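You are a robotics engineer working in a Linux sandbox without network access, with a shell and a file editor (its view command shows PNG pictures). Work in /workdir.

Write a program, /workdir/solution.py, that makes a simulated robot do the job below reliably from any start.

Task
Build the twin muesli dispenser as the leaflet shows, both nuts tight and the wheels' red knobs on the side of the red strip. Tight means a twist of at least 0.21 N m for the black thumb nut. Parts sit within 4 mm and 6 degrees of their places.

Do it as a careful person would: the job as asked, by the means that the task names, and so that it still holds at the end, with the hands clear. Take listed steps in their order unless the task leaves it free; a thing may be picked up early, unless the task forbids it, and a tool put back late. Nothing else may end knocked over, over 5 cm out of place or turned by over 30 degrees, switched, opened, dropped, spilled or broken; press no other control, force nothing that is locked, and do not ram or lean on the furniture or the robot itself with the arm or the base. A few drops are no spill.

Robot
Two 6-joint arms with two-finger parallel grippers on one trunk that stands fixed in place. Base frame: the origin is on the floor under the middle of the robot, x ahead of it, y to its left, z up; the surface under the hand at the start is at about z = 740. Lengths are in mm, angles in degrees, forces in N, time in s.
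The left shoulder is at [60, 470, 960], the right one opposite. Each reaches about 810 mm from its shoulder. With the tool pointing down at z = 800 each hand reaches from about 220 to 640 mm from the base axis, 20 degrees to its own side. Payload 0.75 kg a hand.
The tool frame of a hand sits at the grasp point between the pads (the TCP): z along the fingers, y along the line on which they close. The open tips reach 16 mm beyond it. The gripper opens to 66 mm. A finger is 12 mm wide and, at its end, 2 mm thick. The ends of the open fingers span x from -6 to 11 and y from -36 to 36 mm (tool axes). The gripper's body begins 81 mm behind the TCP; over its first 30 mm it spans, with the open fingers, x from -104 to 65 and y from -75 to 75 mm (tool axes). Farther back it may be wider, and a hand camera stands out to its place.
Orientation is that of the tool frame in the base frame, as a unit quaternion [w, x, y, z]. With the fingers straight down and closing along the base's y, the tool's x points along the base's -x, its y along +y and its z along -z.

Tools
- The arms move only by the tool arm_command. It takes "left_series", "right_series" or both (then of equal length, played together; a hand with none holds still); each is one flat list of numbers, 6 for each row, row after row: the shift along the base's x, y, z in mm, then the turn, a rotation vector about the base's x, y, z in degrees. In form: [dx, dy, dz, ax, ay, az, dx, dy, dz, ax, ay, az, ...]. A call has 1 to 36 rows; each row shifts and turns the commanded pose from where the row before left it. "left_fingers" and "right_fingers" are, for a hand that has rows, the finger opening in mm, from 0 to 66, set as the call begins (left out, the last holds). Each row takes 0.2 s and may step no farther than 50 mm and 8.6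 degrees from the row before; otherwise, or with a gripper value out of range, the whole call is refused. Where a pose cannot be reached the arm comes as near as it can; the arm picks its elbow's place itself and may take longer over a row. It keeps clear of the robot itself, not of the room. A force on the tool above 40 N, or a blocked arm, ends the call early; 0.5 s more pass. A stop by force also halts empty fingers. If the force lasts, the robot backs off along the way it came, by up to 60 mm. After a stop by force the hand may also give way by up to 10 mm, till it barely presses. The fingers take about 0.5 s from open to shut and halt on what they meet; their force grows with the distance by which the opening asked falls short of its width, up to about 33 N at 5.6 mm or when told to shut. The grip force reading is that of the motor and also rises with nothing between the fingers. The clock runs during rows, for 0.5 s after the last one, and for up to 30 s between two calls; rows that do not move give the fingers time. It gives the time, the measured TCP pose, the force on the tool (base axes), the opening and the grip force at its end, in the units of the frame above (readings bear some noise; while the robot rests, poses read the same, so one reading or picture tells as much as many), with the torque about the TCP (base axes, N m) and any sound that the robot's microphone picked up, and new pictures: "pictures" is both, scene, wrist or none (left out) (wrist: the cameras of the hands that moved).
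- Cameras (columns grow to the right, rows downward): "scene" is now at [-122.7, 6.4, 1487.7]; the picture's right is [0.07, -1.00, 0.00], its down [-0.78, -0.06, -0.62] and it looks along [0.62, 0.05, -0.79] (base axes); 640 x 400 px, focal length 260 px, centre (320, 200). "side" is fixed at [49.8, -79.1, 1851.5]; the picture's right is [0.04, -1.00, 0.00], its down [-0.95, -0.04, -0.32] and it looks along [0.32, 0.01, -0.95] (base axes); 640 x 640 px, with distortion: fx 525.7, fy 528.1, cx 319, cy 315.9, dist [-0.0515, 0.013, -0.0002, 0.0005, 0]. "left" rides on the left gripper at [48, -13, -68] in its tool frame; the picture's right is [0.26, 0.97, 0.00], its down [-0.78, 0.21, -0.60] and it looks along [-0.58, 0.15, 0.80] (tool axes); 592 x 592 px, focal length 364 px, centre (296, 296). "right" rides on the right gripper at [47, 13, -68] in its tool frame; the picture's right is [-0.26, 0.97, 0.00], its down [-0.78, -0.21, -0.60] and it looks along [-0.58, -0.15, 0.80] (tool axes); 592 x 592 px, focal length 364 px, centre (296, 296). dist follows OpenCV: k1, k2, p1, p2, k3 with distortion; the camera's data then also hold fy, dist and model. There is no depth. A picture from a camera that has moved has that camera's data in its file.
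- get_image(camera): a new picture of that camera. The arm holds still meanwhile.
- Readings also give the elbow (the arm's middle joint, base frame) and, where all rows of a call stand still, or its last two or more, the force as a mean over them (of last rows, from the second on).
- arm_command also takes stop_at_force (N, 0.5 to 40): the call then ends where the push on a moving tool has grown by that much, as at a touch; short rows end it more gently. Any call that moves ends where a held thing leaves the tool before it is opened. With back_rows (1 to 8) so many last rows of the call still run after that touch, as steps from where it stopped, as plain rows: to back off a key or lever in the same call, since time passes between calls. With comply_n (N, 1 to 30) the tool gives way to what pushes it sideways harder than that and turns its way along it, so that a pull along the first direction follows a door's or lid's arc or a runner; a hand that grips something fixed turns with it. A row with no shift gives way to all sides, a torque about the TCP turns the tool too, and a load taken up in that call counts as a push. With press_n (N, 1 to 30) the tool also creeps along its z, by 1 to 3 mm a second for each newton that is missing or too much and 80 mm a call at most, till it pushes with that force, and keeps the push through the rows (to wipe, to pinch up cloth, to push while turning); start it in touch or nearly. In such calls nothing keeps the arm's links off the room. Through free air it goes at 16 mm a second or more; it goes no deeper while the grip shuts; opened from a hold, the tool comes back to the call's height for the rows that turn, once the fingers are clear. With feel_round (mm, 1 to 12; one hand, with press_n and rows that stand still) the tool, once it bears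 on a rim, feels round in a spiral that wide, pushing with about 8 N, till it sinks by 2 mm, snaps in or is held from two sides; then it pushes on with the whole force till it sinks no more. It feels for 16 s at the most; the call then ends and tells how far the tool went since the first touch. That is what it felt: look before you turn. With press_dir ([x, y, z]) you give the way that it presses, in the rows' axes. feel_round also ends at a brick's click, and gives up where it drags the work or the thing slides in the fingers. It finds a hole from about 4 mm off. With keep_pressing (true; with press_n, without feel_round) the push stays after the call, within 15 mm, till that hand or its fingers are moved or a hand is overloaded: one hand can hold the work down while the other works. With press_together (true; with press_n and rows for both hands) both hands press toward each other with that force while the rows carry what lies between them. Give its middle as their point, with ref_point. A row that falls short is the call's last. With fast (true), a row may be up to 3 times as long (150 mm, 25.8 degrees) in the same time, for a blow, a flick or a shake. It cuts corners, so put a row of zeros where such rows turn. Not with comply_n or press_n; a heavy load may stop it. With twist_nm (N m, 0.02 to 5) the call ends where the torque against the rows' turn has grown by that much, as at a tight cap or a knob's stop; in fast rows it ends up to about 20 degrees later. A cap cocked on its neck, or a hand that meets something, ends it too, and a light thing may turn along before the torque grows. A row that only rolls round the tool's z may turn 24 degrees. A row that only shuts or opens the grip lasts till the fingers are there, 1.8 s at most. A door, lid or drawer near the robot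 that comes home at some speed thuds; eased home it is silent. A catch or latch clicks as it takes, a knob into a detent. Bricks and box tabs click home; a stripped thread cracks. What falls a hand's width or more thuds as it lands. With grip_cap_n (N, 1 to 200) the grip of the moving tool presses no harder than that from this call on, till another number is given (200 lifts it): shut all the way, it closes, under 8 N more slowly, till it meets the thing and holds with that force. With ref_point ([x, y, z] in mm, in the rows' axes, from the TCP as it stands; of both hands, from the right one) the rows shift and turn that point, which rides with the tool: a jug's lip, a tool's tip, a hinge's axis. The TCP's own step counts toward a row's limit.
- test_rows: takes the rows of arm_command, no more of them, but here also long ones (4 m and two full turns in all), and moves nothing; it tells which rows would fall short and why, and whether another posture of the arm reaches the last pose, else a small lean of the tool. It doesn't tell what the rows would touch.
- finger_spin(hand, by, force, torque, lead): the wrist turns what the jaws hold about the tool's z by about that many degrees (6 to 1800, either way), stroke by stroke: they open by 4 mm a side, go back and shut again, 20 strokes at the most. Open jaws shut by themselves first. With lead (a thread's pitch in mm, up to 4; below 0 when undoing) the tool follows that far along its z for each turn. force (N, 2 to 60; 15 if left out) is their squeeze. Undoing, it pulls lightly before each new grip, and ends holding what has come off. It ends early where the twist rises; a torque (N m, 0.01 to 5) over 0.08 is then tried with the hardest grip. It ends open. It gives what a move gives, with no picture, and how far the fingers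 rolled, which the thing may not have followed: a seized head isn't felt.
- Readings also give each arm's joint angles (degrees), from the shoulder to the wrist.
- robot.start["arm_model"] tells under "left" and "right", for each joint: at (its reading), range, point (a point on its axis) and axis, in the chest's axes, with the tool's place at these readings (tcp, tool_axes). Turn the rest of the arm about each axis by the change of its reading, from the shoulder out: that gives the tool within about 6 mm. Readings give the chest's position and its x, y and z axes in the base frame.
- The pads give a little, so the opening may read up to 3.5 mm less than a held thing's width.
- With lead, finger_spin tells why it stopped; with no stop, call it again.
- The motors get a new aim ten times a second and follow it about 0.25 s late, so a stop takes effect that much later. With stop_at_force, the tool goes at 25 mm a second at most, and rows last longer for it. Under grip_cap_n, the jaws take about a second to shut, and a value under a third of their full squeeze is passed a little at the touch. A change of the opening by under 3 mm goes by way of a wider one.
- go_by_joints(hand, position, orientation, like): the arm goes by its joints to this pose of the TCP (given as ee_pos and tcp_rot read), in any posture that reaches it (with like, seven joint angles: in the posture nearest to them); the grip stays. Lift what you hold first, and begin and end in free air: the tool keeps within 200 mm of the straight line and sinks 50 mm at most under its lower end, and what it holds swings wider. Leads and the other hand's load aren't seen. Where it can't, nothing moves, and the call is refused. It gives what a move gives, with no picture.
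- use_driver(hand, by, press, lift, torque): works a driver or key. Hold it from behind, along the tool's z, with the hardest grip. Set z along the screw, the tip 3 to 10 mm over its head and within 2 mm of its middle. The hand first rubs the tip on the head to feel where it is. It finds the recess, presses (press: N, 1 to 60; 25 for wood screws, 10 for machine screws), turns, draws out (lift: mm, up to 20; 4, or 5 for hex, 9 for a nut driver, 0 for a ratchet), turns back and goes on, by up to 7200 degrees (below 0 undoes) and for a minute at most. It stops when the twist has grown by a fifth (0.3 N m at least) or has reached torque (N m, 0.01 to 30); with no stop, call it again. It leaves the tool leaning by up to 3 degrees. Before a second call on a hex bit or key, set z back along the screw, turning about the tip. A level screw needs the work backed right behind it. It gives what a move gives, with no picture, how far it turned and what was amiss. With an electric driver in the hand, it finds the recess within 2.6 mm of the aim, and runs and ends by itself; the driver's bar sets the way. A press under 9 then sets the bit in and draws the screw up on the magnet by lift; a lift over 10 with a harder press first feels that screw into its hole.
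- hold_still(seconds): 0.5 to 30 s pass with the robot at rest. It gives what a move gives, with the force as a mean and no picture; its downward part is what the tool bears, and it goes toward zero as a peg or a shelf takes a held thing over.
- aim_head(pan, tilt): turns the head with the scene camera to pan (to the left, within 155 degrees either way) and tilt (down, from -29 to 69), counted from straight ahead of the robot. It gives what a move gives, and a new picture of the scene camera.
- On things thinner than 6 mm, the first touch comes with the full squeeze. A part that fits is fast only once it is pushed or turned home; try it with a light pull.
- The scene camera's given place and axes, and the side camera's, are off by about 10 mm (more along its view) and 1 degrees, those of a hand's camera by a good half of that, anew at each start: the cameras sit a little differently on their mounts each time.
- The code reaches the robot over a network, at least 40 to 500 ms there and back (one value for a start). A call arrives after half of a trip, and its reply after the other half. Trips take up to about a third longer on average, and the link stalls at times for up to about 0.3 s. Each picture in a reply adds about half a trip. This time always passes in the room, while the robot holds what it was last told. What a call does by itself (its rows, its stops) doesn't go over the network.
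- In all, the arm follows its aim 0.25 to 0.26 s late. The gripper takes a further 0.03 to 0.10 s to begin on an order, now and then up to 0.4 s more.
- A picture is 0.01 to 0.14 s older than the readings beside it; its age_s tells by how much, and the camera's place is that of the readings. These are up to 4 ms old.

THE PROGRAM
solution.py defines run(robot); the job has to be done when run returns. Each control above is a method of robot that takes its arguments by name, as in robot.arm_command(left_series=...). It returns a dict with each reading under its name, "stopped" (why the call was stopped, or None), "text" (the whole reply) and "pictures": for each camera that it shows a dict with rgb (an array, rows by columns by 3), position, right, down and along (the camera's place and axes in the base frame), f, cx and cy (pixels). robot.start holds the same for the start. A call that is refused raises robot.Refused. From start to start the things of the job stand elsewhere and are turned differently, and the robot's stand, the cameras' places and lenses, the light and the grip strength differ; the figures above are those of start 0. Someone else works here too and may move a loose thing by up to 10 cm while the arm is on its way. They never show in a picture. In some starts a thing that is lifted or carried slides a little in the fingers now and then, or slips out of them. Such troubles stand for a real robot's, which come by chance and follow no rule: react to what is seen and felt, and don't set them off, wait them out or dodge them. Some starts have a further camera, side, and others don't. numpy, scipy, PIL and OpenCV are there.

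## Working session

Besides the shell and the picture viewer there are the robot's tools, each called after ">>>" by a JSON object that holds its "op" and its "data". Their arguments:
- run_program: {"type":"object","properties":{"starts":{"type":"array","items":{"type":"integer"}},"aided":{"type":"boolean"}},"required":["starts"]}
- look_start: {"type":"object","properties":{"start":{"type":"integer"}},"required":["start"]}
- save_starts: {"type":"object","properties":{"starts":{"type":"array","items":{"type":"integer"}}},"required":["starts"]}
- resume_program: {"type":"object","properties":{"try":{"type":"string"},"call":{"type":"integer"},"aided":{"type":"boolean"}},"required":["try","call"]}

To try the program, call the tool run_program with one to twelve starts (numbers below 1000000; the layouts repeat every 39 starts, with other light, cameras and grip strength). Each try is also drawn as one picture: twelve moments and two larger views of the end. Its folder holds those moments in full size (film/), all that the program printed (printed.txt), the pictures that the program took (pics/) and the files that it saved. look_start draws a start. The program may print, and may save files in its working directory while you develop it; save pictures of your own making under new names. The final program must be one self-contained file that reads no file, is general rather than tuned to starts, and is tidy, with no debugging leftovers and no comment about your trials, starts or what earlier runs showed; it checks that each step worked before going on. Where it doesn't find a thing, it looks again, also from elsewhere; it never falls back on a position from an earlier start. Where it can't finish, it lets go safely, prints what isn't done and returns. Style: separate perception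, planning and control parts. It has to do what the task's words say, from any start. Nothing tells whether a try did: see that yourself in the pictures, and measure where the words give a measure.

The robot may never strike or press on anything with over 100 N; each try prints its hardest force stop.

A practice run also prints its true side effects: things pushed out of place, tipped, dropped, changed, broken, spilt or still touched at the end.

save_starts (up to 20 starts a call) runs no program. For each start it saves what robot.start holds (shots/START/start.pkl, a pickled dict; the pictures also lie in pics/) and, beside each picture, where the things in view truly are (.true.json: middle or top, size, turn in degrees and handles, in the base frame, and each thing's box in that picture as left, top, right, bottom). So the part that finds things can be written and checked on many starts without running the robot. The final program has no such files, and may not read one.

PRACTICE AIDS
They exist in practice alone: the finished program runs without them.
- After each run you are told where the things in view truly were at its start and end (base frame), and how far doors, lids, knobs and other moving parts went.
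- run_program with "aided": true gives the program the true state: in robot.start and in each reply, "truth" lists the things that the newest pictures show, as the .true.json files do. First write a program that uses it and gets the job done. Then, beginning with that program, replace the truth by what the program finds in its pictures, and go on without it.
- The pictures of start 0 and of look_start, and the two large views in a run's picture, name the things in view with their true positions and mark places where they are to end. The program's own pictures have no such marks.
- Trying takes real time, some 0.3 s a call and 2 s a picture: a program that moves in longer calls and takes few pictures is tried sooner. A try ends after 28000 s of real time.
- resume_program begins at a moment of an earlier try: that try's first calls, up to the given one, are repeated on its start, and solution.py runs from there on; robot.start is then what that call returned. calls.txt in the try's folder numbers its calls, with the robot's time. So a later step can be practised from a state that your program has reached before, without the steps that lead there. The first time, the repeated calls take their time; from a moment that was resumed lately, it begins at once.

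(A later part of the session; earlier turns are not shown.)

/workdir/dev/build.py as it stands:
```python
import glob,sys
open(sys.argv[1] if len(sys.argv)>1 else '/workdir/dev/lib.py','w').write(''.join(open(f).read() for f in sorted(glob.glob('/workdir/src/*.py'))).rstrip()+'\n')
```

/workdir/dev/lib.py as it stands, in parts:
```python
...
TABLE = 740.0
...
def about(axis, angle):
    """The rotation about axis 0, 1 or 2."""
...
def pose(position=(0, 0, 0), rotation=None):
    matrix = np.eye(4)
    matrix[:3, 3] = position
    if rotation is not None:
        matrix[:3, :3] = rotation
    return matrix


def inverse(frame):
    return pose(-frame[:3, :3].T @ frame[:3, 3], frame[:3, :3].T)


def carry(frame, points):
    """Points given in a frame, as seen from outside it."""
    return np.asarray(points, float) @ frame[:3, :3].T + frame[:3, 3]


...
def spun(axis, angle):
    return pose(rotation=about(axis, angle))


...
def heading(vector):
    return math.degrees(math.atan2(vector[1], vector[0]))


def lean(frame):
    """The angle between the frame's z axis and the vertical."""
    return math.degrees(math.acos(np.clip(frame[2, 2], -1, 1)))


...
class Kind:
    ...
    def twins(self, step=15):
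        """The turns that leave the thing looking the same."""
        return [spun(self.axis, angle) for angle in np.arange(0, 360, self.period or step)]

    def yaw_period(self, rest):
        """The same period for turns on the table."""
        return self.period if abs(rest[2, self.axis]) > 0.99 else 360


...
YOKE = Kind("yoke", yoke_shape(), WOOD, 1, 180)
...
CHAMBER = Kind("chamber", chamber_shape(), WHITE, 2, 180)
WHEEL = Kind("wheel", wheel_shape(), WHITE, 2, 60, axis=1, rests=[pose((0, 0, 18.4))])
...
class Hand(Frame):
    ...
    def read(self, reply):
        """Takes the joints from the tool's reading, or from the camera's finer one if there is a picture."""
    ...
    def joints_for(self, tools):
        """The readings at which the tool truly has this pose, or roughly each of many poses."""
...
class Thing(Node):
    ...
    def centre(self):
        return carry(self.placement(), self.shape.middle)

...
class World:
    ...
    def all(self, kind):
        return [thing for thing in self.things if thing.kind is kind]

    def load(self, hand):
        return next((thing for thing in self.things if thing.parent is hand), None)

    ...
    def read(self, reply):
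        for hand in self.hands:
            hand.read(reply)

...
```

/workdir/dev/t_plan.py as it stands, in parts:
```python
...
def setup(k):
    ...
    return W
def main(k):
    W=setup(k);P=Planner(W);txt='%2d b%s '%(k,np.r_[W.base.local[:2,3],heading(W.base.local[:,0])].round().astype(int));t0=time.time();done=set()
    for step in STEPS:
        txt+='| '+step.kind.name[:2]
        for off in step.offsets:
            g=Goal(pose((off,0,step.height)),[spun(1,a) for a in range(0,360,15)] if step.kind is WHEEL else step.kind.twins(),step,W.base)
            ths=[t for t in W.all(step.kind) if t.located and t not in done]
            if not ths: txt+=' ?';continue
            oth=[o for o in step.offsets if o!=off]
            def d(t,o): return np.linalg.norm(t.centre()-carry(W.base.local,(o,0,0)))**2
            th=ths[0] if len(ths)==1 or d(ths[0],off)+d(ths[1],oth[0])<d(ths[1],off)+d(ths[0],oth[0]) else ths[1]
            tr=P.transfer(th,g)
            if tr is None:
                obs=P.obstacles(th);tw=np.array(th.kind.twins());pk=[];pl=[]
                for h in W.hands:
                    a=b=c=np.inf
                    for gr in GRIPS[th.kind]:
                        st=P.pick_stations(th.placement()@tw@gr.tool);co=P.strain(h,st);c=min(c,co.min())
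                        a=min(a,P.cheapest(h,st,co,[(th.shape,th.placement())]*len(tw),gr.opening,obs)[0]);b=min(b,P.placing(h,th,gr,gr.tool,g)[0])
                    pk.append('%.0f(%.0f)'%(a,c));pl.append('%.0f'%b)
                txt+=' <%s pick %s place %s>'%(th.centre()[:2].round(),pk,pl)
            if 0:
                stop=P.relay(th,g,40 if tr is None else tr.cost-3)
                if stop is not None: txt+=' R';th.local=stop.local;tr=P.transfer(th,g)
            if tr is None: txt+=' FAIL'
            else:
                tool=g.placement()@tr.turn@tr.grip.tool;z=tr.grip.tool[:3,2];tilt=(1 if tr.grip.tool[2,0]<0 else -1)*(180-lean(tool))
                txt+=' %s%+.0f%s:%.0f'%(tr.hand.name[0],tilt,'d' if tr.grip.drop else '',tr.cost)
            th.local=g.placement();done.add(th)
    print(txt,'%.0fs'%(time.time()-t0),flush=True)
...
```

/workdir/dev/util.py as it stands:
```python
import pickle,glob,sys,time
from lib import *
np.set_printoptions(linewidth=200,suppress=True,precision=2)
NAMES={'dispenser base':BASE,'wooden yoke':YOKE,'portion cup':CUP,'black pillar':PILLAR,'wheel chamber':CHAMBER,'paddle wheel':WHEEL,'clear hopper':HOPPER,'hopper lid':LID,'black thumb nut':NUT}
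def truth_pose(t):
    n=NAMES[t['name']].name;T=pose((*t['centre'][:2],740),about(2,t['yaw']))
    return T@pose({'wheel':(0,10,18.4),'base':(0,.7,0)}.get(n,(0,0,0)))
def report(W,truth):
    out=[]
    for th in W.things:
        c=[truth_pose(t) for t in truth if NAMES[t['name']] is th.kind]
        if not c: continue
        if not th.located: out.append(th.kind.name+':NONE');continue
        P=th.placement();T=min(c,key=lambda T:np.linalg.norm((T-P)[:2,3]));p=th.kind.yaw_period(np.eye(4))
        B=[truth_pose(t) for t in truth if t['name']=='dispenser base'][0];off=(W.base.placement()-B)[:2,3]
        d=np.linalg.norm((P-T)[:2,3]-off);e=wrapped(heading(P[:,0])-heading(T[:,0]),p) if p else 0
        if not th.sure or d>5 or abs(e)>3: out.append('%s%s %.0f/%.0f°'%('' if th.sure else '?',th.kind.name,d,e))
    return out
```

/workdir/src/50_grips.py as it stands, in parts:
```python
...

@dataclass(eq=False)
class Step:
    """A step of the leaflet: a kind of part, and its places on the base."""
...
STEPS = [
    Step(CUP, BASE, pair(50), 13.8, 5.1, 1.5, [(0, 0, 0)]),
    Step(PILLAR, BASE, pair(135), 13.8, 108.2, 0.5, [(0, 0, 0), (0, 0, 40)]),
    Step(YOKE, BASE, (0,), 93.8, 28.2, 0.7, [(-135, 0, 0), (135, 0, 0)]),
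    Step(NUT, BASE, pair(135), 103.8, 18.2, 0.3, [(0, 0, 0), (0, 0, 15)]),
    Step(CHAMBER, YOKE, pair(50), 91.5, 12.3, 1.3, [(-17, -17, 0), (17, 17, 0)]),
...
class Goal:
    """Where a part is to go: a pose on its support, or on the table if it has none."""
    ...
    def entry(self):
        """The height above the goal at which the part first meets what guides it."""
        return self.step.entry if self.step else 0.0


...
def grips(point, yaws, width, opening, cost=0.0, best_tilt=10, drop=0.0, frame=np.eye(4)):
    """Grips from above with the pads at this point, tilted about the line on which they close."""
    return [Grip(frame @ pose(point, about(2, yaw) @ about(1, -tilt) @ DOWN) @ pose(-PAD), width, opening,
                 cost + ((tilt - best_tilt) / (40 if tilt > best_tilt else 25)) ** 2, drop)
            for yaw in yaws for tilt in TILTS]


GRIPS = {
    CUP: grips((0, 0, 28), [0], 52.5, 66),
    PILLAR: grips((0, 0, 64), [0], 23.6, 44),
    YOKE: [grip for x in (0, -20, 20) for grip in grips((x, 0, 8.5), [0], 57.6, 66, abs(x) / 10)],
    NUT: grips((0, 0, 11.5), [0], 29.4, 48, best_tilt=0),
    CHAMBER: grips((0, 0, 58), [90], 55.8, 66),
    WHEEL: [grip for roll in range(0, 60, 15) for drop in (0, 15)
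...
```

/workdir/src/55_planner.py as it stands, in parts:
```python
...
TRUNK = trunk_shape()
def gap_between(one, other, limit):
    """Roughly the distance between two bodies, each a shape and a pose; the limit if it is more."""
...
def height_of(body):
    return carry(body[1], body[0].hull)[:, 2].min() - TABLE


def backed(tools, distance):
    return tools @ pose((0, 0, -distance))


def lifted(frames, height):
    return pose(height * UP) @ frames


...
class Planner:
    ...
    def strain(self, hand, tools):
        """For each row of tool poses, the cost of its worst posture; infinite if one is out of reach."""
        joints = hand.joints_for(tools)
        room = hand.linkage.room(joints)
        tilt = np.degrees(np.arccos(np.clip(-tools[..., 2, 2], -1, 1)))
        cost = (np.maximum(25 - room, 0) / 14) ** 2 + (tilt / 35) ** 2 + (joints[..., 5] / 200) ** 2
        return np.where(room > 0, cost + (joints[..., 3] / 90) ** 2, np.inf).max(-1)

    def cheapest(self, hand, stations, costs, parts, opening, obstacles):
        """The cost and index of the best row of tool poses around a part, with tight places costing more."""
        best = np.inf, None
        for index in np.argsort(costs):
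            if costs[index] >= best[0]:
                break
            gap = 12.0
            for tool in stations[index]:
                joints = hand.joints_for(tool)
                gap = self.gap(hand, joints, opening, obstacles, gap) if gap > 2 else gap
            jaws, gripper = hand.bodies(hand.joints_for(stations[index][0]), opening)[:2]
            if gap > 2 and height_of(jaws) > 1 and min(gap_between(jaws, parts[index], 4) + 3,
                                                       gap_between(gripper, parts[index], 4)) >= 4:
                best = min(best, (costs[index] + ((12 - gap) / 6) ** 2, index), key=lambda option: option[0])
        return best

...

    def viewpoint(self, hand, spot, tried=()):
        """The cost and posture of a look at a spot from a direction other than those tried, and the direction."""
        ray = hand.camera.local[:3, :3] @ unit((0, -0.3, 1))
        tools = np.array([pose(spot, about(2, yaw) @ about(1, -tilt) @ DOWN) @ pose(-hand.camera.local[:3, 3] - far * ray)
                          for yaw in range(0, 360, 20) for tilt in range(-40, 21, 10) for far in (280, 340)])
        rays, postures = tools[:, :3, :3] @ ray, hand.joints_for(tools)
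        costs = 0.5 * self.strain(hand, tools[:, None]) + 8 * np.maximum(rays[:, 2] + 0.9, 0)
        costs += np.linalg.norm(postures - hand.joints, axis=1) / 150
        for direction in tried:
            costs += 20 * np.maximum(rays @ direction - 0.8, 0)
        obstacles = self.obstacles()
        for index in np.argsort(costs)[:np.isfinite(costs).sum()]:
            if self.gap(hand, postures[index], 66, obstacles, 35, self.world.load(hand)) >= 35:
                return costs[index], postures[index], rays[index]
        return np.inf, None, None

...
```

```bash
cd /workdir; export OMP_NUM_THREADS=1; python - <<'E'
import pickle
st=pickle.load(open('shots/0/start.pkl','rb'))
for s in('left','right'): print([j['range'] for j in st['arm_model'][s]['joints']] if 'joints' in st['arm_model'][s] else st['arm_model'][s])
E
python - <<'E'
s=open('/workdir/src/55_planner.py').read()
a=s.index('@dataclass\nclass Transfer');b=s.index('    def viewpoint')
s=s[:a]+'''def strain(hand, tools):
    """The cost of the posture at each tool pose; infinite where it is out of reach."""
    joints = hand.joints_for(tools)
    room = hand.linkage.room(joints)
    tilt = np.degrees(np.arccos(np.clip(-tools[..., 2, 2], -1, 1)))
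    cost = (np.maximum(25 - room, 0) / 14) ** 2 + (tilt / 35) ** 2 + (joints[..., 5] / 200) ** 2
    return np.where(room > 0, cost + (joints[..., 3] / 90) ** 2, np.inf)


def arm_gap(hand, joints, opening, obstacles, limit, load=None):
    """How near an arm in this posture, or its load, comes to the obstacles, the table or the trunk."""
    jaws, gripper, forearm, _ = hand.bodies(joints, opening)
    bodies = [jaws, gripper, forearm] + ([(load.shape, jaws[1] @ load.local)] if load else [])
    limit = min(limit, height_of(jaws) + 12, *map(height_of, bodies[1:]))
    for body, obstacle in itertools.product(bodies, obstacles + [(TRUNK, np.eye(4))]):
        if limit > 0:
            limit = gap_between(body, obstacle, limit)
    return limit


HOVER, LIFT, ABOVE = 55.0, 30.0, 18.0


class Site:
    """The ways to hold a part at one place, where it may have any of some poses."""

    def __init__(self, hands, shape, grips, poses, obstacles, entry=0.0):
        self.hands, self.shape, self.grips, self.obstacles = hands, shape, grips, obstacles
        self.poses = np.array([lifted(poses, grip.drop if entry else 0) for grip in grips])
        held = np.array([grip.tool for grip in grips])[:, None]
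        tools, top = self.poses @ held, lifted(poses @ held, max(entry + ABOVE, LIFT))
        self.stations = np.stack([tools, backed(tools, HOVER / 2), backed(tools, HOVER), top], 2)
        self.strains = {hand: strain(hand, self.stations).max(-1) for hand in hands}
        self.known = {}

    def best(self, hand, g):
        """The cost and the index of the best pose for a hand with grip g; tight places cost more."""
        if (hand, g) not in self.known:
            best, strains = (np.inf, -1), self.strains[hand][g]
            for index in np.argsort(strains):
                if strains[index] < best[0]:
                    best = min(best, (strains[index] + self.tightness(hand, g, index), index))
            self.known[hand, g] = best
        return self.known[hand, g]

    def tightness(self, hand, g, index):
        opening, tools, gap = self.grips[g].opening, self.stations[g, index], 12.0
        jaws, gripper = (hand.jaws(opening), tools[0]), (hand.gripper, tools[0])
        part = self.shape, self.poses[g, index]
        if height_of(jaws) < 1 or gap_between(jaws, part, 1) < 1 or gap_between(gripper, part, 4) < 4:
            return np.inf
        for tool in tools:
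            gap = arm_gap(hand, hand.joints_for(tool), opening, self.obstacles, gap)
            if gap < 2:
                return np.inf
        return ((12 - gap) / 6) ** 2


@dataclass
class Transfer:
    """A hand, a grip, and the tool's pose in the part's frame."""
    cost: float
    hand: Hand
    grip: Grip
    tool: np.ndarray


def transfer(source, target, limit=np.inf):
    """The best way from one site to another with one grip, for less than the limit; None if there is none."""
    own, best = np.array([grip.cost for grip in source.grips]), None
    options = [(bound, hand, g) for hand in source.hands
               for g, bound in enumerate(own + source.strains[hand].min(1) + target.strains[hand].min(1))]
    for bound, hand, g in sorted(options, key=lambda option: option[0]):
        if bound >= limit:
            break
        picking, index = source.best(hand, g)
        if picking < limit and (cost := own[g] + picking + target.best(hand, g)[0]) < limit:
            limit = cost
            best = Transfer(cost, hand, source.grips[g], inverse(source.poses[g, 0]) @ source.stations[g, index, 0])
    return best


class Planner:
    def __init__(self, world):
        self.world = world
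        self.random = np.random.default_rng(0)

    def obstacles(self, ignored=None):
        return [(thing.shape, thing.placement()) for thing in self.world.things
                if thing.located and not thing.held() and thing is not ignored]

    def standing(self, thing, placement=None):
        """The site of a part where it is, or at another pose."""
        poses = (thing.placement() if placement is None else placement) @ np.array(thing.kind.twins())
        return Site(self.world.hands, thing.shape, GRIPS[thing.kind], poses, self.obstacles(thing))

    def destination(self, thing, goal, hands=None, grips=None):
        return Site(hands or self.world.hands, thing.shape, grips or GRIPS[thing.kind],
                    goal.placement() @ np.array(goal.turns), self.obstacles(thing), goal.entry())

    def free_spots(self, thing):
        """Places on the table, amid the things, where this one could stand clear of the others."""
        hull = ConvexHull([other.placement()[:2, 3] for other in self.world.things if other.located]).equations
        spots = np.array([(x, y, TABLE) for x in range(250, 600, 25) for y in range(-500, 501, 25)])
        spots = spots[(spots[:, :2] @ hull[:, :2].T + hull[:, 2]).max(1) < 10]
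        for shape, placement in self.obstacles(thing):
            footprint = ConvexHull(carry(placement, shape.hull)[:, :2]).equations
            needed = np.ptp(thing.shape.hull, axis=0)[:2].min() / 2 + 28
            spots = spots[(spots[:, :2] @ footprint[:, :2].T + footprint[:, 2]).max(1) > needed]
        return spots

    def relay(self, thing, source, target, limit=40.0):
        """A goal on the table by way of which a part gets from one site to another, or None."""
        def shoulder_near(point):
            return min((hand.linkage.shoulder for hand in self.world.hands), key=lambda s: np.linalg.norm(s - point))

        if not all(transfer(site, site) for site in (source, target)):
            return None
        shoulders = [shoulder_near(site.poses[0, 0, :3, 3]) for site in (source, target)]
        spots = sorted(self.free_spots(thing), key=lambda spot: np.linalg.norm(spot - thing.centre()) + sum(
            max(np.linalg.norm(spot - shoulder) - 500, 0) ** 2 / 10 for shoulder in shoulders))
        rest, best = thing.kind.rests[0], None
        for spot in spots[:3] + spots[3:80:8]:
            for yaw in np.arange(0, thing.kind.yaw_period(rest) or 1, 30):
                placement = pose(spot, about(2, yaw)) @ rest
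                if min(gap_between((thing.shape, placement), other, 20) for other in source.obstacles) < 20:
                    continue
                stop = self.standing(thing, placement)
                first = transfer(source, stop, limit)
                onward = first and transfer(stop, target, limit - first.cost)
                if onward:
                    best, limit = Goal(placement, thing.kind.twins()), first.cost + onward.cost - 0.5
        return best

'''+s[b:]
s=s.replace("0.5 * self.strain(hand, tools[:, None])","0.5 * strain(hand, tools)").replace("self.gap(","arm_gap(")
open('/workdir/src/55_planner.py','w').write(s)
s=open('/workdir/src/50_grips.py').read()
s=s.replace('''    YOKE: [grip for x in (0, -20, 20) for grip in grips((x, 0, 8.5), [0], 57.6, 66, abs(x) / 10)],''','''    YOKE: [grip for x in (0, -20, 20) for grip in grips((x, 0, 8.5), [0], 57.6, 66, abs(x) / 10)]
    + grips((0, 0, 8.5), [90], 62.6, 66, 8),''')
s=s.replace('''    CHAMBER: grips((0, 0, 58), [90], 55.8, 66),''','''    CHAMBER: grips((0, 0, 58), [90], 55.8, 66) + grips((-16, 0, 58), [0], 55.8, 66, 2.5),''')
open('/workdir/src/50_grips.py','w').write(s)
E
python dev/build.py; cd dev; python - <<'E'
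s=open('t_plan.py').read()
s=s[:s.index('def main')]+'''
def goals(W):
    out=[];done=set()
    for step in STEPS:
        for off in step.offsets:
            g=Goal(pose((off,0,step.height)),[spun(1,a) for a in range(0,360,15)] if step.kind is WHEEL else step.kind.twins(),step,W.base)
            ths=[t for t in W.all(step.kind) if t.located and t not in done]
            if not ths: continue
            oth=[o for o in step.offsets if o!=off]
            def d(t,o): return np.linalg.norm(t.centre()-carry(W.base.local,(o,0,0)))**2
            th=ths[0] if len(ths)==1 or d(ths[0],off)+d(ths[1],oth[0])<d(ths[1],off)+d(ths[0],oth[0]) else ths[1]
            done.add(th);out.append((th,g))
    return out
def main(k):
    W=setup(k);P=Planner(W);txt='%2d b%s '%(k,np.r_[W.base.local[:2,3],heading(W.base.local[:,0])].round().astype(int));t0=time.time()
    G=goals(W);sv={t:t.local for t,g in G};awk=[]
    for th,g in G:
        a,b=P.standing(th),P.destination(th,g)
        if not transfer(a,b,14): awk.append((th,g,b))
        th.local=g.placement()
    for t in sv:t.local=sv[t]
    for rnd in range(2):
        for th,g,b in list(awk):
            st=P.relay(th,P.standing(th),b)
            if st: th.local=st.local;awk.remove((th,g,b));txt+=' R'+th.kind.name[:2]
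    for th,g in G:
        a,b=P.standing(th),P.destination(th,g);tr=transfer(a,b)
        if not tr:
            st=P.relay(th,a,b)
            if st: th.local=st.local;txt+=' r'+th.kind.name[:2];tr=transfer(P.standing(th),b)
        if not tr: txt+=' FAIL %s %s pick %s(%.0f) place %s;'%(th.kind.name,th.centre()[:2].round(),bool(transfer(a,a)),min(x.min() for x in a.strains.values()),bool(transfer(b,b)))
        elif tr.cost>8: txt+=' %s:%.0f'%(th.kind.name,tr.cost)
        th.local=g.placement()
    print(txt,'%.0fs'%(time.time()-t0),flush=True)
if __name__=='__main__':
    for a in sys.argv[1:]: main(int(a))
'''
open('t_plan.py','w').write(s)
E
(timeout 500 python t_plan.py $(seq 0 2 28) > ../tmp/o1.txt 2>&1 & timeout 500 python t_plan.py $(seq 1 2 27) > ../tmp/o2.txt 2>&1; wait); cat ../tmp/o1.txt ../tmp/o2.txt
```

```text
{'at': [53.88, 25.96, 0.0, 58.58, 0.01, 96.43, 53.61], 'range': [[-175.0, 175.0], [-104.0, 70.0], [0.0, 0.0], [2.0, 178.0], [-175.0, 175.0], [-105.0, 126.0], [-175.0, 175.0]], 'point': [[60.0, 470.0, -48.0], [60.0, 470.0, 0.0], [60.0, 470.0, 0.0], [169.0, 320.7, 243.7], [286.3, 159.9, 262.7], [345.0, 79.4, 272.2], [344.0, 80.9, 167.5]], 'axis': [[0.0, 0.0, -1.0], [0.8078, 0.5895, 0.0], [0.0, 0.0, 0.0], [0.8078, 0.5895, 0.0], [-0.5868, 0.8041, -0.0951], [0.8078, 0.5895, -0.0002], [0.0103, -0.0136, 0.9999]], 'slides': [False, False, False, False, False, False, False], 'tcp': [343.1, 82.2, 72.5], 'tool_axes': [[-0.9999, 0.0038, 0.0095], [0.004, 0.9999, 0.0136], [-0.0095, 0.0136, -0.9999]]}
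{'at': [20.28, 0.18, 0.0, 87.45, 0.08, 93.18, 20.16], 'range': [[-175.0, 175.0], [-104.0, 70.0], [0.0, 0.0], [2.0, 178.0], [-175.0, 175.0], [-105.0, 126.0], [-175.0, 175.0]], 'point': [[60.0, -470.0, -48.0], [60.0, -470.0, 0.0], [60.0, -470.0, 0.0], [116.7, -449.0, 299.8], [304.2, -379.7, 308.1], [397.9, -345.1, 312.2], [396.5, -345.5, 207.5]], 'axis': [[0.0, 0.0, 1.0], [-0.3467, 0.938, 0.0], [0.0, 0.0, 0.0], [-0.3467, 0.938, 0.0], [0.9372, 0.3464, 0.0414], [-0.3467, 0.938, 0.0013], [-0.0137, -0.0037, -0.9999]], 'slides': [False, False, False, False, False, False, False], 'tcp': [395.2, -345.8, 112.5], 'tool_axes': [[-0.9999, -0.0015, 0.0129], [-0.0015, 1.0, -0.0036], [-0.0129, -0.0037, -0.9999]]}
 0 b[412 -42 -87]  14s
 2 b[420 -29 -91]  Rnu nut:10 14s
 4 b[437  26 -89]  13s
 6 b[475  55 -83]  13s
 8 b[487 -59 -91]  17s
10 b[518 -77 120]  wheel:10 9s
12 b[480  47 -90]  FAIL yoke [595.  85.] pick False(3) place True; 9s
14 b[522 -15  88]  Rnu wheel:11 8s
16 b[460 -32 -90]  7s
18 b[510 138 -88]  Rnu Rch Rho FAIL cup [665. -63.] pick False(5) place True; lid:10 9s
20 b[471  25 -90]  7s
22 b[418 -35 -88]  8s
24 b[468  55  62]  10s
26 b[467  56 -87]  10s
28 b[433  -7 -90]  nut:9 11s
 1 b[469 -55 -90]  19s
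 3 b[465 -55 -92]  10s
 5 b[498  57 -91]  Rch 9s
 7 b[467 -33 -84]  9s
 9 b[483  30 -90]  FAIL nut [617.   7.] pick False(7) place True; 14s
11 b[562  50  92]  chamber:11 wheel:11 lid:8 8s
13 b[461 -53  93]  Rwh nut:11 13s
15 b[482  36 -89]  Rnu Rch 11s
17 b[476  30 -93]  Rnu Rwh Rwh FAIL nut [575.   0.] pick False(4) place True; 23s
19 b[470 -33 -89]  nut:14 6s
21 b[377 105 -97]  yoke:9 FAIL wheel [219. 318.] pick False(0) place True; 10s
23 b[422 -72 -83]  11s
25 b[478 114 -94]  Rwh chamber:9 15s
27 b[484  21 -89]  Rwh nut:12 13s
```

```bash
cd /workdir/dev; export OMP_NUM_THREADS=1; cat > t_why.py <<'E'
from t_plan import *
ims=[]
for k,name,xy in ((12,'yoke',(595,85)),(18,'cup',(665,-63)),(9,'nut',(617,7)),(17,'nut',(575,0)),(21,'wheel',(219,318)),(19,'nut',(600,0))):
    W=setup(k);P=Planner(W);th=min((t for t in W.things if t.kind.name==name and t.located),key=lambda t:np.linalg.norm(t.centre()[:2]-xy));S=P.standing(th)
    im=np.full((592,592,3),255,np.uint8);px=lambda p:np.c_[296-p[:,1]*.9,592-(p[:,0]-150)*.9].astype(np.int32)
    for t in W.things:
        if t.located:
            for s in t.shape.solids: cv2.fillConvexPoly(im,cv2.convexHull(px(carry(t.placement(),s))),(0,0,255) if t is th else (150,150,150))
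    print(k,name,th.centre().round())
    res=[]
    names=[t.kind.name for t in W.things if t.located and t is not th]+['trunk']
    for h in W.hands:
        for g,i in zip(*np.nonzero(np.isfinite(S.strains[h]))):
            worst=(99,'')
            for n,tool in enumerate(S.stations[g,i]):
                for bn,b in zip('JGF',h.bodies(h.joints_for(tool),S.grips[g].opening)):
                    worst=min(worst,(height_of(b)+(12 if bn=='J' else 0),bn+str(n)+'table'))
                    for on,o in zip(names,S.obstacles+[(TRUNK,np.eye(4))]): worst=min(worst,(gap_between(b,o,20),bn+str(n)+on))
            T=S.stations[g,i,0];res.append((round(worst[0],1),worst[1],h.name,int(180-lean(T))*(1 if T[2,0]<0 else -1),int(heading(T[:,2])),round(S.strains[h][g,i],1),g,i,h))
            if len(res)>150:break
    res.sort(key=lambda r:-r[0]);print(len(res),[tuple(map(str,r[:6])) for r in res[:3]])
    if res:
        g,i,h=res[0][6:]
        for sh,T in h.bodies(h.joints_for(S.stations[g,i,0]),S.grips[g].opening)[:3]:
            for s in sh.solids: cv2.polylines(im,[cv2.convexHull(px(carry(T,s)))],True,(255,0,0))
    ims.append(im)
cv2.imwrite('../tmp/a.png',np.vstack([np.hstack(ims[:3]),np.hstack(ims[3:])]))
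E
timeout 500 python t_why.py
```

```text
12 yoke [595.  85. 745.]
7 [('14.1', 'J0table', 'left', '-30', '-1', '3.5'), ('13.8', 'J0table', 'left', '30', '-1', '3.5'), ('9.5', 'G0base', 'left', '-40', '-1', '3.6')]
18 cup [665. -63. 761.]
3 [('-7.1', 'J0pillar', 'right', '50', '24', '5.1'), ('-11.8', 'G1chamber', 'right', '50', '40', '5.2'), ('-23.6', 'G0chamber', 'right', '-50', '24', '5.5')]
9 nut [617.   7. 748.]
1 [('-4.3', 'G0base', 'left', '59', '-25', '7.5')]
17 nut [580. -22. 748.]
25 [('8.0', 'J0base', 'right', '50', '78', '5.8'), ('6.5', 'G2base', 'right', '40', '18', '3.8'), ('5.0', 'G2base', 'right', '30', '32', '3.8')]
21 wheel [219. 318. 758.]
151 [('0.7', 'J0trunk', 'left', '61', '-157', '4.0'), ('0.4', 'J3trunk', 'left', '51', '-161', '2.9'), ('0.2', 'J3trunk', 'left', '33', '-173', '1.4')]
19 nut [588. -76. 748.]
40 [('17.2', 'J0table', 'right', '19', '41', '3.5'), ('16.8', 'J0table', 'right', '30', '26', '2.2'), ('16.8', 'J0table', 'right', '30', '71', '3.3')]
```

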